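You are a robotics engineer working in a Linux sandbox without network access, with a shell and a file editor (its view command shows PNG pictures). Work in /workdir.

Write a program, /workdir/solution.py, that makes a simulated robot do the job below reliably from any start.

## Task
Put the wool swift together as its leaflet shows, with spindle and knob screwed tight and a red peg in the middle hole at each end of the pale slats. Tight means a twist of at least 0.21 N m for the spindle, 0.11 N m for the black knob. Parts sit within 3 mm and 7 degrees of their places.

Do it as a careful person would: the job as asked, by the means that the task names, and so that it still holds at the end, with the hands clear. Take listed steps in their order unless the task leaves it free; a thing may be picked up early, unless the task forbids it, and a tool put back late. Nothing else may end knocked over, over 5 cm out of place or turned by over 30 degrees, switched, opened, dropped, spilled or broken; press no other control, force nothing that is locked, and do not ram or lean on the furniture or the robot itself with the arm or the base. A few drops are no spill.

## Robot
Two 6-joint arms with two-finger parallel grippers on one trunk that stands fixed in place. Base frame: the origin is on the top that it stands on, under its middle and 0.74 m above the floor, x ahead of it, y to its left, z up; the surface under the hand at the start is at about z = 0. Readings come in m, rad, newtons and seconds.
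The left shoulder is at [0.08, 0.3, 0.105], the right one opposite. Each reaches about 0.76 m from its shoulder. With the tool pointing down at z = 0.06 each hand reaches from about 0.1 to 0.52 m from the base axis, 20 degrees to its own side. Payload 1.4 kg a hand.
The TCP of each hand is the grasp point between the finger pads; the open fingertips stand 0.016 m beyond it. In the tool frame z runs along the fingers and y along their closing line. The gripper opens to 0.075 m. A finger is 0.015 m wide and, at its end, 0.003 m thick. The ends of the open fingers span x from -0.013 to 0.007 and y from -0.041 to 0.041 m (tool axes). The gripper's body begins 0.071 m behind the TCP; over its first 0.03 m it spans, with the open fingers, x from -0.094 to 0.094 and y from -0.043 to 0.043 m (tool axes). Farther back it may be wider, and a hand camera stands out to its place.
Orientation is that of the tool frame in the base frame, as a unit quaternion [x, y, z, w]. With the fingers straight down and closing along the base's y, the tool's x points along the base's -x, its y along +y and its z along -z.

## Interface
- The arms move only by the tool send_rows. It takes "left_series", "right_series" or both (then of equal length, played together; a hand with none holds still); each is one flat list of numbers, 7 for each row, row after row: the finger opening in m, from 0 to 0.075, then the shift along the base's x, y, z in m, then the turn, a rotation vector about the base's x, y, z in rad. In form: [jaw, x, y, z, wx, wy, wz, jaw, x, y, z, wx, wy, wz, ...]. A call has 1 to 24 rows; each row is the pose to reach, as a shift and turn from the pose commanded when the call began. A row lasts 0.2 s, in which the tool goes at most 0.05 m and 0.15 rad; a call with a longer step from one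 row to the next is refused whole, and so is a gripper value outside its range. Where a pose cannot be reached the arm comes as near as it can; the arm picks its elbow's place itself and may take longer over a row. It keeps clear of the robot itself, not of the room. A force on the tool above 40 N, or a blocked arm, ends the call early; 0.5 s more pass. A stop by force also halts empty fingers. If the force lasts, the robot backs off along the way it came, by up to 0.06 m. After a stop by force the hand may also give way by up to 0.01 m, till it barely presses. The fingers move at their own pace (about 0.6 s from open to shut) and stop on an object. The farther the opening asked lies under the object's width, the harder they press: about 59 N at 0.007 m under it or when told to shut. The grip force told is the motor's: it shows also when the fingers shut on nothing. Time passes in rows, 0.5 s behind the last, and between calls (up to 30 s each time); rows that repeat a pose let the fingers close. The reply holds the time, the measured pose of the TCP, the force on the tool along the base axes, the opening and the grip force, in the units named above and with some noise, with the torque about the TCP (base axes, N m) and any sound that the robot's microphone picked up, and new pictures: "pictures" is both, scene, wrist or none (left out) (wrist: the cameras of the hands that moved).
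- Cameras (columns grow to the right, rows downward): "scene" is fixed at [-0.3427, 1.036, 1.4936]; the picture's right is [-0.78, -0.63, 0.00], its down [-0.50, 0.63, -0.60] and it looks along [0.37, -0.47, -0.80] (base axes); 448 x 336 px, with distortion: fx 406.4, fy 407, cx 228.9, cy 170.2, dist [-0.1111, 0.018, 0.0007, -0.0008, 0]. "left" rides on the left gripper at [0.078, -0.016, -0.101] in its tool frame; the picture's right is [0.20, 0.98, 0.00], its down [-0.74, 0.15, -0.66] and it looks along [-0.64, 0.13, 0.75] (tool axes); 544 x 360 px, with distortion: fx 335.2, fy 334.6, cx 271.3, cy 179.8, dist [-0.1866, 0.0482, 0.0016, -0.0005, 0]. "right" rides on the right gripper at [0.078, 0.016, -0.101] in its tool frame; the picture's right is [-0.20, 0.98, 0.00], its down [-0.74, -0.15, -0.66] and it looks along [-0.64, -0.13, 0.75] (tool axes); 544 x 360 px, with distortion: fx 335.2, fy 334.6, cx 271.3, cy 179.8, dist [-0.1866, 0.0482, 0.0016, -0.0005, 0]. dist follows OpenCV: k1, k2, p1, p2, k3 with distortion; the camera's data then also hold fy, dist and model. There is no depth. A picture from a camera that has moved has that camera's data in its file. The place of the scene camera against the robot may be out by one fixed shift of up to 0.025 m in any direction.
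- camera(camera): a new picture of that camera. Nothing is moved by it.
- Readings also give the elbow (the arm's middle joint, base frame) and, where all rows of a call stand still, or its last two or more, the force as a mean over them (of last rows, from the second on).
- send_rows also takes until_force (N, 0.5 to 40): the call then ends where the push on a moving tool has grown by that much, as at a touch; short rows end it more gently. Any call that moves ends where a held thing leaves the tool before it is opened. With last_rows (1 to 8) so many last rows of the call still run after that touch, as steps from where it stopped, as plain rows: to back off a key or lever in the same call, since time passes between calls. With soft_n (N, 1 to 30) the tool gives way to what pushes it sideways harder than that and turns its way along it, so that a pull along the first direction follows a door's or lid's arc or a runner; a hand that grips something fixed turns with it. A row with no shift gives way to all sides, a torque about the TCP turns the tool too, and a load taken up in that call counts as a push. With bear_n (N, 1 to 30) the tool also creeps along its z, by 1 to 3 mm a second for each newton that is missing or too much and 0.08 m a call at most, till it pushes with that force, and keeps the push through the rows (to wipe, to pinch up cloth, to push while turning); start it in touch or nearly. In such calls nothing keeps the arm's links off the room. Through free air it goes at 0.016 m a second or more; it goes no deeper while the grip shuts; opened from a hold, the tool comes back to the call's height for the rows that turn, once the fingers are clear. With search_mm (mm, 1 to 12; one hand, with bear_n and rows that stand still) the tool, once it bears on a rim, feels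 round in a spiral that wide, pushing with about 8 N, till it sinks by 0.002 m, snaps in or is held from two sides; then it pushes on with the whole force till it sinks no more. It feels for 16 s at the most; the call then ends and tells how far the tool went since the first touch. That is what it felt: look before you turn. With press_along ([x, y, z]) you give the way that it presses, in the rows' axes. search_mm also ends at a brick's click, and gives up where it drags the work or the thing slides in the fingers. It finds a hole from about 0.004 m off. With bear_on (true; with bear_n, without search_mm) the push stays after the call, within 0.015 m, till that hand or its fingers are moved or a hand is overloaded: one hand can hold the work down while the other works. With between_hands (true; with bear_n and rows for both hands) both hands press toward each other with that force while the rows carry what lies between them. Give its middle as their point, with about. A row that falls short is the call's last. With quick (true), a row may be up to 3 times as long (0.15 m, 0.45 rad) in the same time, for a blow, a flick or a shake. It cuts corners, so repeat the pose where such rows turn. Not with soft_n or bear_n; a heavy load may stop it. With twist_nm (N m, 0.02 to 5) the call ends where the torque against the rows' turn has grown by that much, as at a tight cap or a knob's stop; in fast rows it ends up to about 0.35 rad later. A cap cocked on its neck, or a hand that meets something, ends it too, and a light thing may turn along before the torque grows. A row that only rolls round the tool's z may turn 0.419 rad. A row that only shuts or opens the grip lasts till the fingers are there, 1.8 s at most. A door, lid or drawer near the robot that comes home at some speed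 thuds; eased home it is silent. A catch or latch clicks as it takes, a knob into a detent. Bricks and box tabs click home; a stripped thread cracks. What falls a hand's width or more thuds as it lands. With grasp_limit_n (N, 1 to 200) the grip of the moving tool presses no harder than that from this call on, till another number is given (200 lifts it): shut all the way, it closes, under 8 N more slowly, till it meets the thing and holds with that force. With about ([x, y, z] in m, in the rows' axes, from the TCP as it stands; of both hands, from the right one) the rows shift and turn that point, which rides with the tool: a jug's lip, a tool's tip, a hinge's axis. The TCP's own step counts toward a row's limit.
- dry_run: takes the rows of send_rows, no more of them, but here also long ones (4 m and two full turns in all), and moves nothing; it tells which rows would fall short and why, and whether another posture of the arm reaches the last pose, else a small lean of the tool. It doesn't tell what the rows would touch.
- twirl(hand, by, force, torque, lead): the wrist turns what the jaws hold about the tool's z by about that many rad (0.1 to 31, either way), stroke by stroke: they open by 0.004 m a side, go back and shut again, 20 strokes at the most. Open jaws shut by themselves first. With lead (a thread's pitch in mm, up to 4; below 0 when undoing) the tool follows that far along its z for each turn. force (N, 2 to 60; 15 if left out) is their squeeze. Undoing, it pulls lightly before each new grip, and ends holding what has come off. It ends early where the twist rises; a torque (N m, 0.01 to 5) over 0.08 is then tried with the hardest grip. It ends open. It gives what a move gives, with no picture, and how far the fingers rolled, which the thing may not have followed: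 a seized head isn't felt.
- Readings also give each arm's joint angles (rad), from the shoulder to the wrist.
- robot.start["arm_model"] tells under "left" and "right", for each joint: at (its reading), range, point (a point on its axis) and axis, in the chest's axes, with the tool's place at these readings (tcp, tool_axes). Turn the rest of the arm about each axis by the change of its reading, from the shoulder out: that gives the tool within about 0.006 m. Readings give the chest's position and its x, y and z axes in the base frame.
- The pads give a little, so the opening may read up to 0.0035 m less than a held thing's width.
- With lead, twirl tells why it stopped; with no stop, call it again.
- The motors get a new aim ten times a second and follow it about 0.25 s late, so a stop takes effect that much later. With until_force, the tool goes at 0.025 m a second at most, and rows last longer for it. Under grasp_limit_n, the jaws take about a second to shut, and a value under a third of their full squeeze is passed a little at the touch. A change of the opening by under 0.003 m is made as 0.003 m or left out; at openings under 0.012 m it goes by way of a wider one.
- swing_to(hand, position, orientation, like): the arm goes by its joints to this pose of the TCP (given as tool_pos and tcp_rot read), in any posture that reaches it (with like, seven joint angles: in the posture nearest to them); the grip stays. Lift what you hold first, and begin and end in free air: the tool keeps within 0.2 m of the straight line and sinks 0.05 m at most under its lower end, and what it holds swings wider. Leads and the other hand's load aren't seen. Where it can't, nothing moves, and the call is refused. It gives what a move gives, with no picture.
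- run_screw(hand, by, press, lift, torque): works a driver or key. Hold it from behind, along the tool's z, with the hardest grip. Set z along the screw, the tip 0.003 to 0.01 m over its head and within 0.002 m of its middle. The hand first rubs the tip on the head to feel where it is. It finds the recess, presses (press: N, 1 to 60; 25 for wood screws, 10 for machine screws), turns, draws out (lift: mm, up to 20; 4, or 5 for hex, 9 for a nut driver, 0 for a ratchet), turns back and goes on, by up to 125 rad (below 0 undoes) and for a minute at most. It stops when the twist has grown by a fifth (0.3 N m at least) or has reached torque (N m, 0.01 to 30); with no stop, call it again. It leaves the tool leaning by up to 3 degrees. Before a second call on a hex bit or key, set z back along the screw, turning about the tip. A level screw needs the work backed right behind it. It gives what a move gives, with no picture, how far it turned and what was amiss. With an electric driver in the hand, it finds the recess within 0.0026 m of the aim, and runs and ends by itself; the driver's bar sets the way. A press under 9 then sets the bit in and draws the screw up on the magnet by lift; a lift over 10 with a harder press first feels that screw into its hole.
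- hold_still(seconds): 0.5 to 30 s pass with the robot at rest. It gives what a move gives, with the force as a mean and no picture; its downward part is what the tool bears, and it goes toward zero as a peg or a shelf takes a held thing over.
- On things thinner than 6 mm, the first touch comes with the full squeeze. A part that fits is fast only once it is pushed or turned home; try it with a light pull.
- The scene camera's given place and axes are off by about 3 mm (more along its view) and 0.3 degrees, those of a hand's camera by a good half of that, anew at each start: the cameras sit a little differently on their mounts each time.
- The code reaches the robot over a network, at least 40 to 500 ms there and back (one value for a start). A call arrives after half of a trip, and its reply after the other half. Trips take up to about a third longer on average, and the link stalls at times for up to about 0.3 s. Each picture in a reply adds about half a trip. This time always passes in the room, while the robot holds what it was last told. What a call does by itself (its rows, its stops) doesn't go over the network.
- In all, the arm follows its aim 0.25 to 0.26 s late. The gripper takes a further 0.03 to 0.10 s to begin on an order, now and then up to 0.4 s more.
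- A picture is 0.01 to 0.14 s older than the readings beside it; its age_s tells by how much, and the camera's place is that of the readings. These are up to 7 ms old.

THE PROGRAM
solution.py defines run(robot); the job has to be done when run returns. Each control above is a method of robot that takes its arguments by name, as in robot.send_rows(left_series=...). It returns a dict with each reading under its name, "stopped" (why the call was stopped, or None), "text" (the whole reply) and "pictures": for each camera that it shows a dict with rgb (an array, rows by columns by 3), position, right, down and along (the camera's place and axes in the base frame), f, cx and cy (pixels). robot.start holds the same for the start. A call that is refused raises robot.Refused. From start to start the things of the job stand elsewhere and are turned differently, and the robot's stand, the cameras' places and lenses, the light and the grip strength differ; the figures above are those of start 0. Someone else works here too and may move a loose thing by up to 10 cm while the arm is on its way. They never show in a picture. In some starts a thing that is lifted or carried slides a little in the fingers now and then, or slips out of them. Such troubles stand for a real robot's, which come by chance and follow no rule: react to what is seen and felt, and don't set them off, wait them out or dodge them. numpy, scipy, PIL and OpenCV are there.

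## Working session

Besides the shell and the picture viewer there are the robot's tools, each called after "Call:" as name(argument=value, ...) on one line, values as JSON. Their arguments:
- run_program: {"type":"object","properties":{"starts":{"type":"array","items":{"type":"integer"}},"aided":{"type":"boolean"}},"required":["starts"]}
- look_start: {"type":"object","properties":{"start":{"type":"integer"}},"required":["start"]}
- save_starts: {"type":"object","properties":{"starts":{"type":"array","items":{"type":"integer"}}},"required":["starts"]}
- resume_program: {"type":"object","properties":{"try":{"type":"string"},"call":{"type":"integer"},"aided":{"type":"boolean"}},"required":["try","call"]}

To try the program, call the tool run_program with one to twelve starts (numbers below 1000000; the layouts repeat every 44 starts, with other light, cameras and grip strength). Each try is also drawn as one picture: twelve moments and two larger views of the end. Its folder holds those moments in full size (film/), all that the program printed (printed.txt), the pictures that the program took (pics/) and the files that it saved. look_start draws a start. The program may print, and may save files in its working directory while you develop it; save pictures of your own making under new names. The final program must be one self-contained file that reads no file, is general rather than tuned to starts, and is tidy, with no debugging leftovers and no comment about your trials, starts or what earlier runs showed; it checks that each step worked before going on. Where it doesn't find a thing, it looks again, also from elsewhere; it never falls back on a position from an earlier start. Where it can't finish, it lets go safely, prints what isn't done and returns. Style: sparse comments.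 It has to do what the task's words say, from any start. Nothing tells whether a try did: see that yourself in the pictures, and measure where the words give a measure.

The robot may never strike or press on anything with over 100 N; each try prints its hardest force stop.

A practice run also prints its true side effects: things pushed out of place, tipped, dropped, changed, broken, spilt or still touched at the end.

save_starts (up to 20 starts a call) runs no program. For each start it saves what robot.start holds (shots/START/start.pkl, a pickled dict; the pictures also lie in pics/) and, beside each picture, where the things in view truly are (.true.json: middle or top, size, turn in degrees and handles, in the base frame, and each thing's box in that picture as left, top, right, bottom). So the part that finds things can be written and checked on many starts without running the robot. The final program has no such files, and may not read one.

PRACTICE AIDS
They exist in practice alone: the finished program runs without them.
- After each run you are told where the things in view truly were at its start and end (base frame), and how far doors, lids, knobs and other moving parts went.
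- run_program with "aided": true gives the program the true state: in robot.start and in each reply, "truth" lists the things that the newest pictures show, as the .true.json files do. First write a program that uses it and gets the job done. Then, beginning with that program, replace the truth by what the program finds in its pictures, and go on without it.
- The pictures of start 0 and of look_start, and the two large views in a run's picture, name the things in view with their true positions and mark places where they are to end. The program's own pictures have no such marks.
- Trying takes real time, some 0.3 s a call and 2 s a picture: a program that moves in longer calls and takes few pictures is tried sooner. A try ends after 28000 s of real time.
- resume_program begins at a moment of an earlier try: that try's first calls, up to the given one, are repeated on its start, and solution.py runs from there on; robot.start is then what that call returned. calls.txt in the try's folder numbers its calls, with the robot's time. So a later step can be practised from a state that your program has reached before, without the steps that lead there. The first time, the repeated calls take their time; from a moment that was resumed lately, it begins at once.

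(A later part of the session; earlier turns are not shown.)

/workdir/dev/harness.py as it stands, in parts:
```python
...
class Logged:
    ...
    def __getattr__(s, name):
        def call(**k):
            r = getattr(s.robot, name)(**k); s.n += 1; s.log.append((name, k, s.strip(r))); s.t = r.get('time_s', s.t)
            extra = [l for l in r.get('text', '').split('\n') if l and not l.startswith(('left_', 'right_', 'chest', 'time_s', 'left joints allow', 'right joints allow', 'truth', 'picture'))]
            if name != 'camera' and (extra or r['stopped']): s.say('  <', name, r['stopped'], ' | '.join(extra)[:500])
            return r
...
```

Call:
run_program(starts=[3,5,8,12,13,22,32,43])

```text
start 3: the program ran to its end; ended at 2537 s after 1371 calls; force stops 0; side effects: swift peg0 is still touched; swift peg1 is still touched; picture: runs/025_start3/film.png
truly, at the start (base frame, m): threaded base slat middle [0.387, 0.028, 0.009], turned 30.0 degrees; dark cross slat middle [0.335, 0.175, 0.009], turned 177.0 degrees; pale swift slat middle [0.381, 0.313, 0.009], turned 178.0 degrees; pale swift slat middle [0.283, 0.413, 0.009], turned -167.0 degrees; red peg middle [0.411, -0.261, 0.065], turned 90.0 degrees; red peg middle [0.468, -0.262, 0.065], turned 88.0 degrees; red peg middle [0.409, -0.321, 0.065], turned 88.0 degrees; red peg middle [0.466, -0.322, 0.065], turned 88.0 degrees; bearing disc middle [0.352, -0.452, 0.005], turned -68.0 degrees; bearing disc middle [0.498, -0.13, 0.005], turned 100.0 degrees; spindle middle [0.297, -0.28, 0.016], turned -179.0 degrees; black knob middle [0.216, -0.306, 0.014], turned 119.0 degrees; peg block middle [0.409, -0.291, 0.013], turned -92.0 degrees; wool swift leaflet middle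 [0.643, -0.016, 0.133], turned -88.0 degrees; turned column middle [0.463, -0.62, 0.04], turned 90.0 degrees
truly, at the end (base frame, m): threaded base slat middle [0.271, -0.001, 0.009], turned 27.0 degrees; dark cross slat middle [0.271, -0.001, 0.009], turned 118.0 degrees; pale swift slat middle [0.271, -0.001, 0.062], turned 117.0 degrees; pale swift slat middle [0.272, -0.001, 0.062], turned -152.0 degrees; red peg middle [0.159, -0.044, 0.142], turned 80.0 degrees; red peg middle [0.168, -0.061, 0.111], turned -109.0 degrees; red peg middle [0.38, 0.055, 0.109], turned 179.0 degrees; red peg middle [0.327, -0.109, 0.11], turned 56.0 degrees; bearing disc middle [0.271, -0.001, 0.075], turned 64.0 degrees; bearing disc middle [0.271, -0.001, 0.048], turned -177.0 degrees; spindle middle [0.271, -0.001, 0.047], turned -135.0 degrees; black knob middle [0.271, -0.001, 0.095], turned -155.0 degrees; peg block middle [0.374, -0.271, 0.013], turned -90.0 degrees; yellow cotton reel middle [0.288, -0.525, 0.023], turned 90.0 degrees; orange cotton reel middle [0.378, -0.52, 0.023], turned 90.0 degrees
Trying again: stopped in row 5 (right hand): the held thing left the tool; the commanded pose is now the measured one.
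Trying again: the cross slat is not where it was.
Trying again: the peg is not where it was.
Trying again: the peg does not sit right.
Trying again: the peg does not sit right.
Trying again: the peg does not sit right.
Trying again: the peg is not where it was.
Trying again: the left hand cannot reach that far.
Trying again: the left hand cannot reach that far.
Trying again: there is no place to put the peg down.
Trying again: the left hand cannot reach that far.
<run_path>.Trouble: the left hand cannot reach that far

start 5: the program ran to its end; ended at 2203 s after 1159 calls; force stops 0; side effects: none; picture: runs/025_start5/film.png
truly, at the start (base frame, m): threaded base slat middle [0.362, 0.241, 0.009], turned -86.0 degrees; dark cross slat middle [0.268, 0.44, 0.009], turned 175.0 degrees; pale swift slat middle [0.248, 0.51, 0.009], turned 179.0 degrees; pale swift slat middle [0.445, 0.615, 0.009], turned 162.0 degrees; red peg middle [0.324, 0.016, 0.065], turned 86.0 degrees; red peg middle [0.32, -0.044, 0.065], turned 86.0 degrees; red peg middle [0.377, -0.048, 0.065], turned 86.0 degrees; bearing disc middle [0.242, -0.218, 0.005], turned 9.0 degrees; spindle middle [0.264, -0.011, 0.055], turned 86.0 degrees; black knob middle [0.124, -0.16, 0.014], turned 161.0 degrees; orange cotton reel middle [0.328, -0.32, 0.023], turned 90.0 degrees; turned column middle [0.413, -0.42, 0.04], turned 90.0 degrees; green cotton reel middle [0.318, -0.395, 0.023], turned 90.0 degrees; wool swift leaflet middle [0.553, 0.187, 0.133], turned -83.0 degrees; yellow cotton reel middle [0.238, -0.325, 0.023], turned 90.0 degrees; purple cotton reel middle [0.323, -0.47, 0.023], turned 90.0 degrees
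truly, at the end (base frame, m): threaded base slat middle [0.31, 0.18, 0.009], turned -81.0 degrees; dark cross slat middle [0.309, 0.18, 0.009], turned -169.0 degrees; pale swift slat middle [0.31, 0.179, 0.062], turned 141.0 degrees; pale swift slat middle [0.31, 0.179, 0.062], turned -128.0 degrees; red peg middle [0.385, 0.275, 0.11], turned 1.0 degrees; red peg middle [0.234, 0.082, 0.11], turned 120.0 degrees; red peg middle [0.214, 0.255, 0.11], turned -153.0 degrees; red peg middle [0.405, 0.103, 0.11], turned -13.0 degrees; bearing disc middle [0.31, 0.179, 0.075], turned 42.0 degrees; spindle middle [0.31, 0.18, 0.047], turned 111.0 degrees; black knob middle [0.31, 0.18, 0.095], turned -141.0 degrees; blue cotton reel middle [0.233, -0.475, 0.023], turned 90.0 degrees; red cotton reel middle [0.228, -0.4, 0.023], turned 90.0 degrees; reel stand base middle [0.328, -0.64, 0.09], turned -90.0 degrees; purple cotton reel middle [0.323, -0.47, 0.023], turned 90.0 degrees; green cotton reel middle [0.318, -0.395, 0.023], turned 90.0 degrees
Trying again: the peg does not sit right.
Trying again: the peg does not go into its place.
Trying again: the peg is not to be seen in its place.
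Trying again: the peg is not where it was.
Trying again: the peg does not sit right.
Trying again: the peg does not sit right.
Trying again: the peg is not where it was.
Trying again: the peg is not where it was.

start 8: the program ran to its end; ended at 831 s after 456 calls; force stops 0; side effects: swift arm1 is still touched; picture: runs/025_start8/film.png
truly, at the start (base frame, m): threaded base slat middle [0.296, 0.25, 0.009], turned 31.0 degrees; dark cross slat middle [0.257, 0.461, 0.009], turned -176.0 degrees; pale swift slat middle [0.361, 0.528, 0.009], turned 178.0 degrees; pale swift slat middle [0.35, 0.632, 0.009], turned -170.0 degrees; red peg middle [0.396, -0.095, 0.065], turned 60.0 degrees; red peg middle [0.445, -0.124, 0.065], turned 60.0 degrees; red peg middle [0.366, -0.147, 0.065], turned 60.0 degrees; red peg middle [0.415, -0.176, 0.065], turned 60.0 degrees; bearing disc middle [0.204, -0.052, 0.005], turned 1.0 degrees; bearing disc middle [0.356, 0.123, 0.005], turned 88.0 degrees; spindle middle [0.289, -0.081, 0.016], turned -32.0 degrees; black knob middle [0.162, -0.286, 0.014], turned -66.0 degrees; orange cotton reel middle [0.328, -0.32, 0.023], turned 90.0 degrees; turned column middle [0.413, -0.42, 0.04], turned 90.0 degrees; green cotton reel middle [0.318, -0.395, 0.023], turned 90.0 degrees; yellow cotton reel middle [0.238, -0.325, 0.023], turned 90.0 degrees
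truly, at the end (base frame, m): threaded base slat middle [0.198, 0.105, 0.009], turned 12.0 degrees; dark cross slat middle [0.197, 0.104, 0.009], turned 102.0 degrees; pale swift slat middle [0.197, 0.105, 0.062], turned 58.0 degrees; pale swift slat middle [0.197, 0.105, 0.062], turned 149.0 degrees; red peg middle [0.396, -0.095, 0.065], turned 60.0 degrees; red peg middle [0.445, -0.124, 0.065], turned 60.0 degrees; red peg middle [0.366, -0.147, 0.065], turned 60.0 degrees; red peg middle [0.415, -0.176, 0.065], turned 60.0 degrees; bearing disc middle [0.198, 0.105, 0.076], turned 16.0 degrees; spindle middle [0.198, 0.105, 0.047], turned 51.0 degrees; black knob middle [0.162, -0.286, 0.014], turned -66.0 degrees; yellow cotton reel middle [0.238, -0.325, 0.023], turned 90.0 degrees; red cotton reel middle [0.228, -0.4, 0.023], turned 90.0 degrees; orange cotton reel middle [0.328, -0.32, 0.023], turned 90.0 degrees; green cotton reel middle [0.318, -0.395, 0.023], turned 90.0 degrees; blue cotton reel middle [0.233, -0.475, 0.023], turned 90.0 degrees
Trying again: the spindle cannot be taken to its place.
Trying again: the upper pale slat is not where it was.
Trying again: the upper pale slat does not sit right.
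Trying again: a pose was out of reach.
Trying again: a pose was out of reach.
Trying again: a pose was out of reach.
Trying again: a pose was out of reach.
Trying again: a pose was out of reach.
Trying again: a pose was out of reach.
Trying again: a pose was out of reach.
Trying again: a pose was out of reach.
<run_path>.Stopped: a pose was out of reach

start 12: the program ran to its end; ended at 1374 s after 943 calls; force stops 0; side effects: none; picture: runs/025_start12/film.png
truly, at the start (base frame, m): threaded base slat middle [0.391, 0.128, 0.009], turned -45.0 degrees; dark cross slat middle [0.353, 0.448, 0.009], turned -178.0 degrees; pale swift slat middle [0.495, 0.535, 0.009], turned 178.0 degrees; pale swift slat middle [0.363, 0.642, 0.009], turned -168.0 degrees; red peg middle [0.394, -0.103, 0.065], turned 94.0 degrees; red peg middle [0.451, -0.099, 0.065], turned 94.0 degrees; red peg middle [0.398, -0.163, 0.065], turned 94.0 degrees; red peg middle [0.455, -0.159, 0.065], turned 94.0 degrees; bearing disc middle [0.22, -0.018, 0.005], turned -95.0 degrees; bearing disc middle [0.223, 0.118, 0.005], turned -18.0 degrees; spindle middle [0.281, -0.143, 0.016], turned 164.0 degrees; black knob middle [0.124, -0.065, 0.014], turned -26.0 degrees; orange cotton reel middle [0.378, -0.32, 0.023], turned 90.0 degrees; green cotton reel middle [0.368, -0.395, 0.023], turned 90.0 degrees; yellow cotton reel middle [0.288, -0.325, 0.023], turned 90.0 degrees; turned column middle [0.463, -0.42, 0.04], turned 90.0 degrees
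truly, at the end (base frame, m): threaded base slat middle [0.351, 0.1, 0.009], turned 25.0 degrees; dark cross slat middle [0.351, 0.1, 0.009], turned 117.0 degrees; pale swift slat middle [0.351, 0.1, 0.062], turned 68.0 degrees; pale swift slat middle [0.351, 0.1, 0.062], turned 158.0 degrees; red peg middle [0.397, 0.213, 0.11], turned 99.0 degrees; red peg middle [0.305, -0.013, 0.11], turned 127.0 degrees; red peg middle [0.465, 0.055, 0.111], turned 113.0 degrees; red peg middle [0.238, 0.145, 0.109], turned 129.0 degrees; bearing disc middle [0.352, 0.1, 0.075], turned -158.0 degrees; spindle middle [0.351, 0.1, 0.047], turned -84.0 degrees; black knob middle [0.351, 0.1, 0.095], turned 30.0 degrees; blue cotton reel middle [0.283, -0.475, 0.023], turned 90.0 degrees; red cotton reel middle [0.278, -0.4, 0.023], turned 90.0 degrees; reel stand base middle [0.378, -0.64, 0.09], turned -90.0 degrees; purple cotton reel middle [0.373, -0.47, 0.023], turned 90.0 degrees; green cotton reel middle [0.368, -0.395, 0.023], turned 90.0 degrees
Trying again: the peg is not where it was.

start 13: the program ran to its end; ended at 1545 s after 909 calls; force stops 0; side effects: none; picture: runs/025_start13/film.png
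truly, at the start (base frame, m): threaded base slat middle [0.301, 0.05, 0.009], turned -16.0 degrees; dark cross slat middle [0.259, 0.241, 0.009], turned 160.0 degrees; pale swift slat middle [0.378, 0.423, 0.009], turned -178.0 degrees; pale swift slat middle [0.408, 0.537, 0.009], turned 177.0 degrees; red peg middle [0.319, -0.176, 0.065], turned 109.0 degrees; red peg middle [0.373, -0.157, 0.065], turned 109.0 degrees; red peg middle [0.339, -0.232, 0.065], turned 109.0 degrees; red peg middle [0.393, -0.213, 0.065], turned 109.0 degrees; bearing disc middle [0.499, -0.162, 0.005], turned -92.0 degrees; spindle middle [0.223, -0.207, 0.016], turned 178.0 degrees; black knob middle [0.217, -0.335, 0.014], turned -67.0 degrees; peg block middle [0.328, -0.204, 0.013], turned -71.0 degrees; orange cotton reel middle [0.378, -0.42, 0.023], turned 90.0 degrees; yellow cotton reel middle [0.288, -0.425, 0.023], turned 90.0 degrees; green cotton reel middle [0.368, -0.495, 0.023], turned 90.0 degrees; turned column middle [0.463, -0.52, 0.04], turned 90.0 degrees
truly, at the end (base frame, m): threaded base slat middle [0.225, 0.045, 0.009], turned 0.0 degrees; dark cross slat middle [0.226, 0.044, 0.009], turned 90.0 degrees; pale swift slat middle [0.225, 0.045, 0.062], turned 45.0 degrees; pale swift slat middle [0.225, 0.045, 0.062], turned 137.0 degrees; red peg middle [0.311, 0.131, 0.11], turned 155.0 degrees; red peg middle [0.135, 0.129, 0.11], turned -164.0 degrees; red peg middle [0.314, -0.038, 0.11], turned 8.0 degrees; red peg middle [0.14, -0.042, 0.11], turned -52.0 degrees; bearing disc middle [0.225, 0.045, 0.075], turned 22.0 degrees; spindle middle [0.225, 0.045, 0.047], turned 34.0 degrees; black knob middle [0.225, 0.045, 0.095], turned 36.0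 degrees; blue cotton reel middle [0.283, -0.575, 0.023], turned 90.0 degrees; yellow cotton reel middle [0.288, -0.425, 0.023], turned 90.0 degrees; purple cotton reel middle [0.373, -0.57, 0.023], turned 90.0 degrees; green cotton reel middle [0.368, -0.495, 0.023], turned 90.0 degrees; orange cotton reel middle [0.378, -0.42, 0.023], turned 90.0 degrees
Trying again: the cross slat is not where it was.
Trying again: the cross slat is not where it was.
Trying again: stopped in row 6 (right hand): the held thing left the tool; the commanded pose is now the measured one.
Trying again: the peg does not sit right.
Trying again: the peg is not where it was.
Trying again: the peg does not sit right.

start 22: the program ran to its end; ended at 1760 s after 609 calls; force stops 0; side effects: swift spindle is still touched; picture: runs/025_start22/film.png
truly, at the start (base frame, m): threaded base slat middle [0.336, -0.049, 0.009], turned -79.0 degrees; dark cross slat middle [0.342, 0.189, 0.009], turned 177.0 degrees; pale swift slat middle [0.357, 0.331, 0.009], turned 176.0 degrees; pale swift slat middle [0.408, 0.419, 0.009], turned -176.0 degrees; red peg middle [0.488, -0.269, 0.065], turned 81.0 degrees; red peg middle [0.544, -0.278, 0.065], turned 81.0 degrees; red peg middle [0.478, -0.328, 0.065], turned 81.0 degrees; red peg middle [0.534, -0.337, 0.065], turned 81.0 degrees; bearing disc middle [0.291, -0.337, 0.005], turned -34.0 degrees; bearing disc middle [0.201, -0.049, 0.005], turned 80.0 degrees; spindle middle [0.288, -0.356, 0.025], turned -167.0 degrees; black knob middle [0.18, -0.378, 0.014], turned -133.0 degrees; yellow cotton reel middle [0.288, -0.525, 0.023], turned 90.0 degrees; red cotton reel middle [0.278, -0.6, 0.023], turned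 90.0 degrees; orange cotton reel middle [0.378, -0.52, 0.023], turned 90.0 degrees; green cotton reel middle [0.368, -0.595, 0.023], turned 90.0 degrees
truly, at the end (base frame, m): threaded base slat middle [0.248, 0.065, 0.009], turned -158.0 degrees; dark cross slat middle [0.248, 0.064, 0.009], turned 112.0 degrees; pale swift slat middle [0.357, 0.331, 0.009], turned 176.0 degrees; pale swift slat middle [0.408, 0.419, 0.009], turned -176.0 degrees; red peg middle [0.488, -0.269, 0.065], turned 81.0 degrees; red peg middle [0.544, -0.278, 0.065], turned 81.0 degrees; red peg middle [0.478, -0.328, 0.065], turned 81.0 degrees; red peg middle [0.534, -0.337, 0.065], turned 81.0 degrees; bearing disc middle [0.291, -0.337, 0.005], turned -34.0 degrees; bearing disc middle [0.201, -0.049, 0.005], turned 80.0 degrees; spindle middle [-0.347, -0.532, 0.424], turned -74.0 degrees; black knob middle [0.18, -0.378, 0.014], turned -133.0 degrees
Trying again: the cross slat does not sit right.
Trying again: the spindle is not to be seen in its place.
Trying again: the spindle is nowhere to be seen.
Trying again: the spindle is nowhere to be seen.
Trying again: the spindle is not where it was.
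Trying again: the spindle is not where it was.
Trying again: the spindle is nowhere to be seen.
Trying again: the spindle is nowhere to be seen.
Trying again: a pose was out of reach.
<run_path>.Stopped: a pose was out of reach

start 32: the program ran to its end; ended at 2242 s after 1317 calls; force stops 0; side effects: none; picture: runs/025_start32/film.png
truly, at the start (base frame, m): threaded base slat middle [0.257, -0.13, 0.009], turned 179.0 degrees; dark cross slat middle [0.252, 0.113, 0.009], turned 166.0 degrees; pale swift slat middle [0.336, 0.264, 0.009], turned -176.0 degrees; pale swift slat middle [0.474, 0.373, 0.009], turned -180.0 degrees; red peg middle [0.307, -0.337, 0.065], turned 82.0 degrees; red peg middle [0.364, -0.344, 0.065], turned 82.0 degrees; red peg middle [0.299, -0.396, 0.065], turned 82.0 degrees; red peg middle [0.356, -0.404, 0.065], turned 82.0 degrees; bearing disc middle [0.198, 0.015, 0.005], turned 148.0 degrees; bearing disc middle [0.573, -0.362, 0.005], turned -23.0 degrees; spindle middle [0.201, -0.342, 0.016], turned 172.0 degrees; black knob middle [0.117, -0.473, 0.014], turned -2.0 degrees; peg block middle [0.302, -0.366, 0.013], turned -98.0 degrees; wool swift leaflet middle [0.592, -0.07, 0.133], turned -88.0 degrees; orange cotton reel middle [0.328, -0.57, 0.023], turned 90.0 degrees; yellow cotton reel middle [0.238, -0.575, 0.023], turned 90.0 degrees
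truly, at the end (base frame, m): threaded base slat middle [0.291, -0.04, 0.009], turned -167.0 degrees; dark cross slat middle [0.292, -0.04, 0.009], turned 103.0 degrees; pale swift slat middle [0.291, -0.039, 0.062], turned 56.0 degrees; pale swift slat middle [0.291, -0.039, 0.062], turned 148.0 degrees; red peg middle [0.395, -0.104, 0.11], turned -29.0 degrees; red peg middle [0.223, -0.14, 0.11], turned -139.0 degrees; red peg middle [0.359, 0.062, 0.11], turned 153.0 degrees; red peg middle [0.188, 0.026, 0.11], turned 166.0 degrees; bearing disc middle [0.291, -0.039, 0.075], turned -11.0 degrees; spindle middle [0.291, -0.04, 0.047], turned -157.0 degrees; black knob middle [0.291, -0.04, 0.095], turned 147.0 degrees; yellow cotton reel middle [0.238, -0.575, 0.023], turned 90.0 degrees; red cotton reel middle [0.228, -0.65, 0.023], turned 90.0 degrees; orange cotton reel middle [0.328, -0.57, 0.023], turned 90.0 degrees; blue cotton reel middle [0.233, -0.725, 0.023], turned 90.0 degrees; green cotton reel middle [0.318, -0.645, 0.023], turned 90.0 degrees
truly, parts that move: brown carton right bottom flap turns from 90 (shut) to 0 (open) degrees: -0 at the start, -0 to -0 on the way, -0 at the end; brown carton back bottom flap turns from 90 (shut) to 0 (open) degrees: 0 at the start, 0 to 0 on the way, 0 at the end
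Trying again: the spindle is not where it was.
Trying again: the peg is not where it was.
Trying again: the peg does not sit right.
Trying again: the peg does not sit right.
Trying again: the peg does not sit right.
Trying again: the peg does not sit right.
Trying again: the peg does not go into its place.
Trying again: there is no place to put the peg down.
Trying again: the peg is not where it was.
Trying again: the peg does not sit right.
Trying again: the peg does not sit right.
Trying again: the peg is not where it was.
Trying again: the peg does not sit right.
Trying again: the peg does not go into its place.
Trying again: the peg does not sit right.

start 43: the program ran to its end; ended at 210 s after 109 calls; force stops 0; side effects: swift foot is still touched; picture: runs/025_start43/film.png
truly, at the start (base frame, m): threaded base slat middle [0.282, 0.187, 0.009], turned 61.0 degrees; dark cross slat middle [0.259, 0.379, 0.009], turned 179.0 degrees; pale swift slat middle [0.271, 0.458, 0.009], turned -177.0 degrees; pale swift slat middle [0.243, 0.569, 0.009], turned 173.0 degrees; red peg middle [0.231, -0.081, 0.065], turned 94.0 degrees; red peg middle [0.288, -0.077, 0.065], turned 94.0 degrees; red peg middle [0.235, -0.14, 0.065], turned 94.0 degrees; red peg middle [0.292, -0.136, 0.065], turned 94.0 degrees; bearing disc middle [0.315, 0.012, 0.005], turned 156.0 degrees; bearing disc middle [0.115, 0.176, 0.005], turned -135.0 degrees; spindle middle [0.132, -0.053, 0.016], turned 157.0 degrees; black knob middle [0.182, -0.233, 0.014], turned 91.0 degrees; orange cotton reel middle [0.278, -0.37, 0.023], turned 90.0 degrees; turned column middle [0.363, -0.47, 0.04], turned 90.0 degrees; wool swift leaflet middle [0.524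, 0.127, 0.133], turned -90.0 degrees; yellow cotton reel middle [0.188, -0.375, 0.023], turned 90.0 degrees
truly, at the end (base frame, m): threaded base slat middle [0.171, 0.132, 0.009], turned 47.0 degrees; dark cross slat middle [0.201, 0.114, 0.026], turned 133.0 degrees; pale swift slat middle [0.271, 0.458, 0.009], turned -177.0 degrees; pale swift slat middle [0.243, 0.569, 0.009], turned 173.0 degrees; red peg middle [0.231, -0.081, 0.065], turned 94.0 degrees; red peg middle [0.288, -0.077, 0.065], turned 94.0 degrees; red peg middle [0.235, -0.14, 0.065], turned 94.0 degrees; red peg middle [0.292, -0.136, 0.065], turned 94.0 degrees; bearing disc middle [0.376, 0.379, 0.005], turned -76.0 degrees; spindle middle [0.132, -0.053, 0.016], turned 157.0 degrees; black knob middle [0.182, -0.233, 0.014], turned 91.0 degrees; peg block middle [0.232, -0.111, 0.013], turned -86.0 degrees; purple cotton reel middle [0.273, -0.52, 0.023], turned 90.0 degrees; red cotton reel middle [0.178, -0.45, 0.023], turned 90.0 degrees; green cotton reel middle [0.268, -0.445, 0.023], turned 90.0 degrees; reel stand base middle [0.278, -0.69, 0.09], turned -90.0 degrees
Trying again: stopped in row 6 (left hand): the held thing left the tool; the commanded pose is now the measured one.
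Trying again: a pose was out of reach.
Trying again: a pose was out of reach.
Trying again: a pose was out of reach.
Trying again: a pose was out of reach.
Trying again: a pose was out of reach.
Trying again: a pose was out of reach.
Trying again: a pose was out of reach.
<run_path>.Stopped: a pose was out of reach
```

```bash
cd /workdir && for s in 3 5 8 12 13 22 32 43; do tail -1 runs/025_start$s/dbg.txt; done; ./dbg 025_start43 'DONE base' 220 | head -40; ./dbg 025_start8 'DONE upper' 220 | tail -32
```

```text
1371  2536 real 4062 cpu 152
1159  2203 real 3380 cpu 152
456   831 real 1263 cpu 102
943  1374 real 2364 cpu 89
909  1545 real 2298 cpu 118
609  1760 real 1957 cpu 319
1317  2242 real 3640 cpu 161
109   210 real 368 cpu 47
/workdir/runs/025_start43
 37 81 DONE base slat
 37 81 bas[247,162,0] cro[258,381,0] low[270,459,0] upp[242,571,0] spi[150,-11,16] kno[181,-231,0] dis[315,13,0] dis[115,179,0] peg[235,-140,10] peg[231,-80,10] peg[292,-136,10] peg[288,-76,10] blo[232,-110,0] lea[441,12
 37 81 CHECKPOINT 37 37
 37 81 fetch cross slat 0.1709 inf
 37 81 hold left [30.91 0. 19.29] 0.2 0.054
 39 84 flip cross slat [1. 0.76]
 42 87 settle [ 0.75 -0.99 0. ]
 42 87 settle [ 0.75 -0.99 0. ]
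 43 89 grip 0.0334 0.034
 46 93 < send_rows stopped in row 6 (left hand): the held thing left the tool; the commanded pose is now the measured one stopped in row 6 (left hand): the held thing left the tool; the commanded pose is now the measured
 46 93 TROUBLE stopped in row 6 (left hand): the held thing left the tool; the commanded pose is now the measured one
 51 107 watch right 1.3274 [ 0.29 0.74 -0.61] 0.3406
 52 107 v21 r upp:321,0.74,0.7,4 !bas:231,0.18,0.3,6
 52 107 search cross slat True [285.63 308.86 0. ] [-0. -0. 1.] [np.float64(1.8), np.float64(2.0), np.float64(2.0), np.float64(0.8)]
 55 122 watch left 1.1852 [ 0.47 -0.64 -0.61] 0.2198
 56 122 v22 l !bas:270,0.15,0.4,5
 56 122 followed base slat [171.09 133.72 0. ]
 56 122 search cross slat True [285.65 308.89 0. ] [-0. -0. 1.] [np.float64(5.8)]
 61 135 settle [ 0.04 0.69 -0.45]
 61 135 settle [ 0.04 0.69 -0.45]
 62 136 grip 0.0388 0.04
 66 143 v28 l Mcro:51,0.88,0.6,1
 71 149 fetch cross slat 0.1631 inf
 71 149 hold left [33. 0. 18.5] 0.0 0.054
 73 152 flip cross slat [0.99 0.8 ]
 76 156 settle [0.88 0.68 0.42]
 76 156 settle [0.88 0.68 0.42]
 77 157 grip 0.0334 0.034
 82 167 v33 l bas:27,0.78,1.0,18
 84 174 watch right 2.1529 [ 0.09 0.89 -0.44] 0.4682
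 86 176 v34 r cro:269,0.85,0.5,36 !bas:226,0.43,0.3,11 !upp:173,0.45,0.2,10 low:126,0.65,0.5,0 Mpeg:78,0.79,0.8,4 Mpeg:106,0.84,0.9,3 Mpeg:71,0.82,0.8,0
 86 176 seen right [ 11.83 -30.86 18.67] [0.42 0.55 0.4 ]
 87 176 v35 l Mcro:95,0.96,1.0,3 !bas:57,0.64,0.0,1 blo:55,0.74,1.0,6
 87 176 seen left [ 11.68 -30.25 21.49] [0.5 0.54 0.52]
 87 176 align 0 67.76 [24.67 -4.82 -8. ] 98
 88 179 align 1 67.95 [22.95 -9.31 -9.32] 89
 89 181 align 2 64.32 [ 20.72 -10.69 -9.42] 82
 90 183 align 3 62.52 [ 19.88 -10.91 -9.72] 67
 91 185 align 4 63.97 [ 19.9 -11.83 -10.34] 58
437 791 placed disc [ 1.36 -0.41 -0.74] 0.06 2.1769
437 791 DONE disc
437 791 bas[197,106,0] kno[160,-285,0] peg[365,-148,9] peg[394,-95,9] peg[414,-176,9] peg[444,-124,9] blo[379,-121,-1] lea[511,170,0]
437 791 CHECKPOINT 437 437
437 791 fetch knob 5.7427 5.142
437 791 hold right [ 2.36 0. 26.64] -0.3 0.052
440 802 < send_rows None right hand out of reach, approached as far as the arm can: row 10 (row 10: the arm would meet the robot's body; short by 0.014 m and 0.052 rad)
440 802 TROUBLE a pose was out of reach
441 803 fetch knob 6.9573 5.1601
441 803 hold right [ 2.36 0. 26.64] -0.3 0.052
442 805 < send_rows None right hand out of reach, approached as far as the arm can: row 2 (row 2: the arm would meet the robot's body; short by 0.007 m and 0.035 rad)
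442 805 TROUBLE a pose was out of reach
445 809 fetch knob 8.467 5.174
446 813 < send_rows None right hand out of reach, approached as far as the arm can: row 10 (row 10: the arm would meet the robot's body; short by 0.016 m and 0.035 rad)
446 813 TROUBLE a pose was out of reach
447 814 fetch knob 8.4579 5.1231
448 817 < send_rows None right hand out of reach, approached as far as the arm can: row 1 (row 1: the arm would meet the robot's body; short by 0.014 m and 0.07 rad)
448 817 TROUBLE a pose was out of reach
449 818 fetch knob 8.4585 5.1295
450 820 < send_rows None right hand out of reach, approached as far as the arm can: row 1 (row 1: the arm would meet the robot's body; short by 0.015 m and 0.052 rad)
450 820 TROUBLE a pose was out of reach
451 822 fetch knob 8.4588 5.3294
452 824 < send_rows None right hand out of reach, approached as far as the arm can: row 1 (row 1: the arm would meet the robot's body; short by 0.014 m and 0.052 rad)
452 824 TROUBLE a pose was out of reach
453 825 fetch knob 8.462 5.5282
454 827 < send_rows None right hand out of reach, approached as far as the arm can: row 1 (row 1: the arm would meet the robot's body; short by 0.013 m and 0.052 rad)
454 827 TROUBLE a pose was out of reach
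455 828 fetch knob 8.4628 5.1325
456 831 < send_rows None right hand out of reach, approached as far as the arm can: row 1 (row 1: the arm would meet the robot's body; short by 0.014 m and 0.052 rad)
456 831 TROUBLE a pose was out of reach
456 831 run:2409 | main:2418 | build:2328 | persist:2129 | persist:2124 | install:2231 | fetch:2183 | move:2164 | pick:1863 | grip:1825 | travel:1664 | follow:1619 <run_path>.Stopped: a pose was out of reach
456 831 real 1263 cpu 102
```

```bash
cd /workdir && ./dbg 025_start12 'DONE lower' 150 | grep -v 'settle\|CHECKP\|align [0-9] \|  *turned\|sink\| bas\[\| kno\[\| peg\[\|seen' | cut -d' ' -f1,3- | head -150 | awk '{printf "%s | ", $0} NR%2==0{print ""}'
```

```text
/workdir/runs/025_start12 | 333 DONE lower pale slat | 
333 fetch upper pale slat 0.7678 inf | 333 hold left [30.91 0. 19.29] 0.2 0.054 | 
334 < send_rows None head pan, tilt: [0.291, 1.119] | 335 < send_rows None head pan, tilt: [0.291, 1.119] | 
336 flip upper pale slat [1. 0.83] | 337 < send_rows None head pan, tilt: [0.291, 1.119] | 
339 < send_rows None head pan, tilt: [0.291, 1.119] | 340 < send_rows None head pan, tilt: [0.291, 1.119] | 
340 grip 0.0335 0.034 | 341 < send_rows None head pan, tilt: [0.291, 1.119] | 
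343 < send_rows None head pan, tilt: [0.291, 1.119] | 344 < send_rows None head pan, tilt: [0.291, 1.119] | 
346 < send_rows None head pan, tilt: [0.291, 1.119] | 347 < send_rows None head pan, tilt: [0.291, 1.119] | 
347 watch right 1.9826 [ 0.09 0.89 -0.44] 0.3374 | 348 < send_rows None head pan, tilt: [0.291, 1.119] | 
351 < send_rows None head pan, tilt: [0.291, 1.119] | 352 < send_rows None head pan, tilt: [0.291, 1.119] | 
353 < send_rows None head pan, tilt: [0.291, 1.119] | 354 < send_rows None head pan, tilt: [0.291, 1.119] | 
354 entry [-0.26 -0.66 26.37] [-1.6 1.5 -1. ] | 355 < send_rows None head pan, tilt: [0.291, 1.119] | 
356 < send_rows None head pan, tilt: [0.291, 1.119] | 357 < send_rows None head pan, tilt: [0.291, 1.119] | 
358 < send_rows None head pan, tilt: [0.291, 1.119] | 361 < send_rows None head pan, tilt: [0.291, 1.119] | 
362 < send_rows None head pan, tilt: [0.291, 1.119] | 363 placed upper pale slat [ 0.01 -0.04 -0.72] 0.4611 -90.3604 | 
363 DONE upper pale slat | 363 fetch disc 2.9315 inf | 
363 hold left [-2.38 0. 18.06] 0.2 0.06 | 364 < send_rows None head pan, tilt: [0.291, 1.119] | 
365 < send_rows None head pan, tilt: [0.291, 1.119] | 366 < send_rows None head pan, tilt: [0.291, 1.119] | 
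368 < send_rows None head pan, tilt: [0.291, 1.119] | 370 < send_rows None head pan, tilt: [0.291, 1.119] | 
371 < send_rows None head pan, tilt: [0.291, 1.119] | 371 grip 0.0385 0.04 | 
372 < send_rows None head pan, tilt: [0.291, 1.119] | 374 < send_rows None head pan, tilt: [0.291, 1.119] | 
376 < send_rows None head pan, tilt: [0.291, 1.119] | 377 < send_rows None head pan, tilt: [0.291, 1.119] | 
377 watch right 2.3585 [ 0.09 0.89 -0.44] 0.3354 | 378 < send_rows None head pan, tilt: [0.291, 1.119] | 
381 < send_rows None head pan, tilt: [0.291, 1.119] | 381 entry [ 0.14 0.51 17.15] [-2.4 0.3 0.1] | 
382 < send_rows None head pan, tilt: [0.291, 1.119] | 383 < send_rows None head pan, tilt: [0.291, 1.119] | 
384 < send_rows None head pan, tilt: [0.291, 1.119] | 387 < send_rows None head pan, tilt: [0.291, 1.119] | 
388 < send_rows None head pan, tilt: [0.291, 1.119] | 389 placed disc [ 0.19 1.01 -0.7 ] 0.9271 94.4388 | 
389 DONE disc | 389 fetch knob 0.4049 inf | 
389 hold left [-1.59 0. 26.84] 0.2 0.052 | 390 < send_rows None head pan, tilt: [0.291, 1.119] | 
391 < send_rows None head pan, tilt: [0.291, 1.119] | 392 < send_rows None head pan, tilt: [0.291, 1.119] | 
393 v85 l kno:72,0.73,0.9,3 | 393 flip knob [0.75 0.24] | 
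394 < send_rows None head pan, tilt: [0.291, 1.119] | 395 v86 l kno:76,0.65,0.9,1 | 
396 < send_rows None head pan, tilt: [0.291, 1.119] | 397 < send_rows None head pan, tilt: [0.291, 1.119] | 
398 < send_rows None head pan, tilt: [0.291, 1.119] | 399 < send_rows None head pan, tilt: [0.291, 1.119] | 
399 grip 0.0299 0.032 | 400 < send_rows None head pan, tilt: [0.291, 1.119] | 
401 v87 l kno:57,0.71,0.9,1 | 402 < send_rows None head pan, tilt: [0.291, 1.119] | 
403 v88 l cro:75,0.74,0.8,0 kno:58,0.74,0.6,0 | 404 < send_rows None head pan, tilt: [0.291, 1.119] | 
405 < send_rows None head pan, tilt: [0.291, 1.119] | 405 watch right 2.0002 [ 0.32 0.84 -0.44] 0.3382 | 
406 < send_rows None head pan, tilt: [0.291, 1.119] | 408 v90 l kno:58,0.70,0.6,0 | 
409 < send_rows None head pan, tilt: [0.291, 1.119] | 409 entry [0.01 0.27 9.64] [-0.6 2.9 -0.6] | 
411 v92 l low:321,0.97,1.0,27 cro:75,0.71,0.8,1 kno:59,0.68,0.6,5 | 412 < send_rows None head pan, tilt: [0.291, 1.119] | 
413 < send_rows None head pan, tilt: [0.291, 1.119] | 413 start thread 20 | 
414 < send_rows None head pan, tilt: [0.291, 1.119] | 415 < send_rows None head pan, tilt: [0.291, 1.119] | 
416 < send_rows None head pan, tilt: [0.291, 1.119] | 417 v93 l !kno:68,0.67,0.4,1 | 
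418 < send_rows None head pan, tilt: [0.291, 1.119] | 418 watch left 1.0942 [ 0.09 -0.79 -0.61] 0.2422 | 
419 v94 l kno:80,0.68,0.6,0 | 420 < send_rows None head pan, tilt: [0.291, 1.119] | 
421 < send_rows None head pan, tilt: [0.291, 1.119] | 422 v95 l bas:66,0.71,0.7,0 | 
422 stroke 3.1 [-0.36 -0.68 7.46] [1.91 2.16 1.6 ] [347.28 106.59] -155.3169 | 423 < send_rows None head pan, tilt: [0.291, 1.119] | 
424 < send_rows None head pan, tilt: [0.291, 1.119] | 425 < send_rows None head pan, tilt: [0.291, 1.119] | 
426 < send_rows None head pan, tilt: [0.291, 1.119] | 427 < send_rows None head pan, tilt: [0.291, 1.119] | 
428 < send_rows None head pan, tilt: [0.291, 1.119] | 429 v96 l bas:50,0.73,0.6,2 | 
429 stroke 3.1 [-0.47 -0.66 6.73] [-1.28 -0.95 1.83] [347.24 106.63] -155.6964 | 430 < send_rows None head pan, tilt: [0.291, 1.119] | 
431 < send_rows None head pan, tilt: [0.291, 1.119] | 432 < send_rows None head pan, tilt: [0.291, 1.119] | 
433 < send_rows None head pan, tilt: [0.291, 1.119] | 434 < send_rows None head pan, tilt: [0.291, 1.119] | 
435 < send_rows None head pan, tilt: [0.291, 1.119] | 436 stroke 3.1 [-0.53 -0.66 5.89] [-2.26 -1.7 1.23] [346.86 106.94] -155.7237 | 
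437 < send_rows None head pan, tilt: [0.291, 1.119] | 438 < send_rows None head pan, tilt: [0.291, 1.119] | 
439 < send_rows None head pan, tilt: [0.291, 1.119] | 440 < send_rows None head pan, tilt: [0.291, 1.119] | 
441 < send_rows None head pan, tilt: [0.291, 1.119] | 442 < send_rows None head pan, tilt: [0.291, 1.119] | 
443 stroke 3.1 [-0.61 -0.66 5.13] [-2.15 -1.57 -0.37] [346.84 106.66] -155.6068 | 444 < send_rows None head pan, tilt: [0.291, 1.119] | 
445 < send_rows None head pan, tilt: [0.291, 1.119] | 446 < send_rows stopped in row 4 (left hand): the torque grew by the amount asked; the commanded pose is now the measured one head pan, tilt: [0.2 | 
447 < send_rows None head pan, tilt: [0.291, 1.119] | 447 tighten 0.04 0.0125 0.07 13.9 | 
448 < send_rows None head pan, tilt: [0.291, 1.119] | 448 tighten 0.08 0.0463 0.06 14.3 | 
449 < send_rows None head pan, tilt: [0.291, 1.119] | 449 tighten 0.12 0.0873 0.02 13.4 | 
450 < send_rows None head pan, tilt: [0.291, 1.119] | 450 tighten 0.16 0.1241 0.06 13.7 | 
451 < send_rows None head pan, tilt: [0.291, 1.119] | 451 tighten 0.2 0.1671 0.0 13.5 | 
452 < send_rows None head pan, tilt: [0.291, 1.119] | 452 tighten 0.24 0.2018 0.03 14.1 | 
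453 < send_rows None head pan, tilt: [0.291, 1.119] | 453 tighten 0.28 0.2421 0.04 14.5 | 
454 < send_rows None head pan, tilt: [0.291, 1.119] | 454 tighten 0.32 0.2847 0.03 13.9 | 
455 < send_rows None head pan, tilt: [0.291, 1.119] | 455 tighten 0.36 0.3222 0.07 13.9 | 
456 < send_rows None head pan, tilt: [0.291, 1.119] | 456 tighten 0.4 0.3578 0.02 15.0 | 
457 < send_rows None head pan, tilt: [0.291, 1.119] | 457 tighten 0.44 0.3989 0.02 14.6 | 
458 < send_rows None head pan, tilt: [0.291, 1.119] | 458 tighten 0.48 0.4379 0.05 15.0 | 
459 < send_rows None head pan, tilt: [0.291, 1.119] | 459 tighten 0.52 0.477 0.03 14.9 | 
460 < send_rows None head pan, tilt: [0.291, 1.119] | 460 tighten 0.56 0.5173 0.06 15.0 | 
461 < send_rows None head pan, tilt: [0.291, 1.119] | 461 tighten 0.6 0.5622 0.03 14.2 | 
```

```bash
cd /workdir && cat > dbg <<'EOF'
#!/bin/bash
# dbg [run-glob] [from-pattern] [width] [to-pattern]
d=$(ls -d /workdir/runs/${1:-}* | head -1); [ -d /workdir/runs/$1 ] && d=/workdir/runs/$1
if [ -n "${2:-}" ]; then awk -v a="$2" -v b="${4:-@@@}" '$0~a&&!s{s=1} s{print} s&&$0~b{exit}' $d/dbg.txt; else cat $d/dbg.txt; fi | sed 's/head pan, tilt: \[[^]]*\]//; s/np.float64//g; s/; the commanded pose is now.*//; s/  */ /g; s/^ //' | grep -v ' v[0-9]* [lr] $\|send_rows None $\|hold_still None $\|CHECKP' | cut -d' ' -f1,3- | cut -c1-${3:-200}
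EOF
sed -i "s/'truth', 'picture'))/'truth', 'picture', 'head pan'))/" dev/harness.py
./dbg 025_start12 ' 443 .*stroke|^443 .*stroke' 110 'DONE knob' | awk '/tighten/{t=t" "$5; next} t{print "  T:"t; t=""} {print}' | grep -v ' v[0-9]* '
```

```text
443 stroke 3.1 [-0.61 -0.66 5.13] [-2.15 -1.57 -0.37] [346.84 106.66] -155.6068
446 < send_rows stopped in row 4 (left hand): the torque grew by the amount asked
446 turned 0.1852 [-0.43 -0.45 -0.04] [1. 0.9 2.8]
  T: 0.07 0.06 0.02 0.06 0.0 0.03 0.04 0.03 0.07 0.02 0.02 0.05 0.03 0.06 0.03 0.05 0.02 0.04 0.04 0.02 0.07 0.07
472 stroke 3.1 [-0.7 -0.63 4.93] [-3.67 -0.48 -2.4 ] [347.02 106.15] -155.2896
476 turned 3.0911 [-0.02 -0.09 0.04] [ 2.3 -2.4 1.6]
479 stroke 3.1 [-0.76 -0.62 4.16] [-0. -0.42 0.49] [347.31 106.19] -155.5781
481 < send_rows stopped in row 5 (left hand): the torque grew by the amount asked
481 turned 0.21 [-0.41 -0.29 -0.07] [ 1.3 -0.6 1.4]
  T: 0.01 0.03 0.12 0.04 0.02 0.06 0.05 0.04 0.06 0.05 0.07 0.04 0.05 0.04 0.06 0.05 0.03 0.04 0.08 0.03 0.1 0.08
507 stroke 3.1 [-0.84 -0.52 3.94] [-3.7 1.74 -2.46] [348.42 104.15] -154.9006
511 turned 3.1006 [0.26 0.48 0.07] [ 5.4 -2.4 2.9]
514 stroke 3.1 [-0.8 -0.54 3.19] [-1.1 -0.54 0.51] [348.5 103.91] -155.0152
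517 turned 3.0824 [-0.05 -0.12 0.07] [ 2. -1.4 0.8]
520 stroke 3.1 [-0.83 -0.54 2.53] [-1.2 -1.1 -0.77] [348.53 104.05] -155.0584
522 < send_rows stopped in row 5 (left hand): the torque grew by the amount asked
522 turned 0.3861 [-0.51 -0.4 -0.06] [1.6 0. 4.1]
  T: 0.06 0.08 0.07 0.09 0.06 0.05 0.04 0.03 0.06 0.06 0.04 0.06 0.06 0.04 0.06 0.03 0.04 0.05 0.06 0.03 0.06 0.06
548 stroke 3.1 [-0.84 -0.44 2.23] [-2.33 -0.48 -2.15] [348.84 103.21] -154.6379
552 turned 3.0782 [-0.15 -0.39 0.08] [ 1.7 -2.3 1.9]
555 stroke 3.1 [-0.93 -0.39 1.61] [-1.37 -1.09 0.83] [348.34 103.51] -154.7495
557 < send_rows stopped in row 5 (left hand): the torque grew by the amount asked
557 turned 0.2864 [-0.41 -0.32 -0.07] [1.6 0. 2.6]
  T: 0.01 0.05 0.03 0.03 0.07 0.03 0.06 0.01 0.07 0.07 0.06 0.03 0.03 0.04 0.04 0.07 0.07 0.05 0.03 0.05 0.04 0.03
583 stroke 3.1 [-0.94 -0.31 1.35] [-5.61 1.57 -3.88] [350.19 102.34] -154.862
587 turned 3.092 [0.04 0.28 0.04] [ 3.5 -2. 1.8]
590 stroke 3.1 [-0.88 -0.39 0.64] [-2.56 -1.47 0.19] [350.36 102.5 ] -155.1321
593 < send_rows stopped in row 5 (left hand): the torque grew by the amount asked
593 turned 0.106 [-0.43 -0.48 -0.05] [1.6 1. 2.3]
  T: 0.05 0.04 0.04 0.01 0.06 0.06 0.05 0.07 0.02 0.07 0.06 0.09 0.05 0.03 0.03 0.05 0.05 0.08 0.04 0.01 0.03 0.07
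619 stroke 3.1 [-0.92 -0.43 0.75] [-3.09 0.65 -3.68] [351.12 101.44] -154.7608
622 < send_rows stopped in row 4 (left hand): the torque grew by the amount asked
622 turned 0.0914 [-0.4 -0.52 -0.04] [1. 0. 2.3]
  T: 0.03 0.06 0.07 0.04 0.05 0.06 0.05 0.02 0.01 0.04 0.04 0.06 0.05 0.05 0.1 0.05 0.04 0.07 0.04 0.06 0.01 0.05
648 stroke 3.1 [-0.9 -0.4 0.62] [-2.45 -1.24 -2.22] [351.49 101.12] -154.6038
651 < send_rows stopped in row 4 (left hand): the torque grew by the amount asked
651 turned 0.0679 [-0.32 -0.45 -0.05] [ 0.1 -0.2 2.8]
  T: 0.07 0.05 0.05 0.06 0.05 0.03 0.06 0.06 0.06 0.02 0.02 0.06 0.06 0.04 0.03 0.08 0.05 0.02 0.03 0.04 0.06 0.02
677 stroke 3.1 [-0.83 -0.43 0.37] [-2.12 -0.4 -3.56] [351.27 101.23] -154.6391
680 < send_rows stopped in row 5 (left hand): the torque grew by the amount asked
680 turned 0.1322 [-0.34 -0.43 -0.05] [0.3 1.6 2.4]
  T: 0.03 0.04 0.06 0.01 0.07 0.01 0.04 0.02 0.05 0.07 0.05 0.03 0.07 0.01 0.06 0.06 0.07 0.08 0.07 0.05 0.09 0.07
706 stroke 3.1 [-0.76 -0.45 0.14] [-2.8 -1.23 -4.22] [351.29 101.58] -154.755
709 < send_rows stopped in row 4 (left hand): the torque grew by the amount asked
709 turned 0.0794 [-0.42 -0.5 -0.06] [ 1.1 -0.8 3.6]
  T: 0.02 0.04 0.02 0.0 -0.01 0.07 0.04 0.07 0.04 0.01 0.08 0.03 0.04 0.04 0.05 0.03 0.06 0.04 0.06 0.07 0.07 0.08
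735 stroke 3.1 [-0.73 -0.44 0.02] [-3.06 -0.28 -4.83] [351.68 101.23] -154.5889
738 < send_rows stopped in row 4 (left hand): the torque grew by the amount asked
738 turned 0.0778 [-0.35 -0.51 -0.05] [ 1.2 -0.2 2.3]
  T: 0.07 0.04 0.07 0.07 0.04 0.02 0.03 0.04 0.07 0.03 0.09 0.08 0.03 0.03 0.06 0.05 0.04 0.02 0.08 0.06 0.09 0.06
764 stroke 3.1 [-0.73 -0.44 -0.04] [-2.61 0.28 -3.96] [352.17 100.76] -154.5816
767 < send_rows stopped in row 4 (left hand): the torque grew by the amount asked
767 turned 0.1321 [-0.25 -0.4 -0.06] [1.3 1.4 2.2]
  T: 0.07 0.05 0.04 0.01 0.07 0.06 0.03 0.02 0.08 0.05 0.04 0.05 0.07 0.02 0.05 0.11 0.12 0.09 0.15 0.12 0.19 0.21
793 stroke 3.1 [-0.8 -0.42 -0.12] [-3.03 -0.52 -3.88] [352.4 100.36] -154.5812
796 < send_rows stopped in row 3 (left hand): the torque grew by the amount asked
796 turned 0.0528 [-0.27 -0.46 -0.11] [-0.5 0.6 2.2]
  T: 0.12 0.2 0.23 0.21 0.25 0.39 0.57
806 watch left 1.0806 [ 0.65 0.09 -0.75] 0.2395
807 placed knob [-0.69 -0.14 0.24] 3.4411 99.0029
807 DONE knob
```

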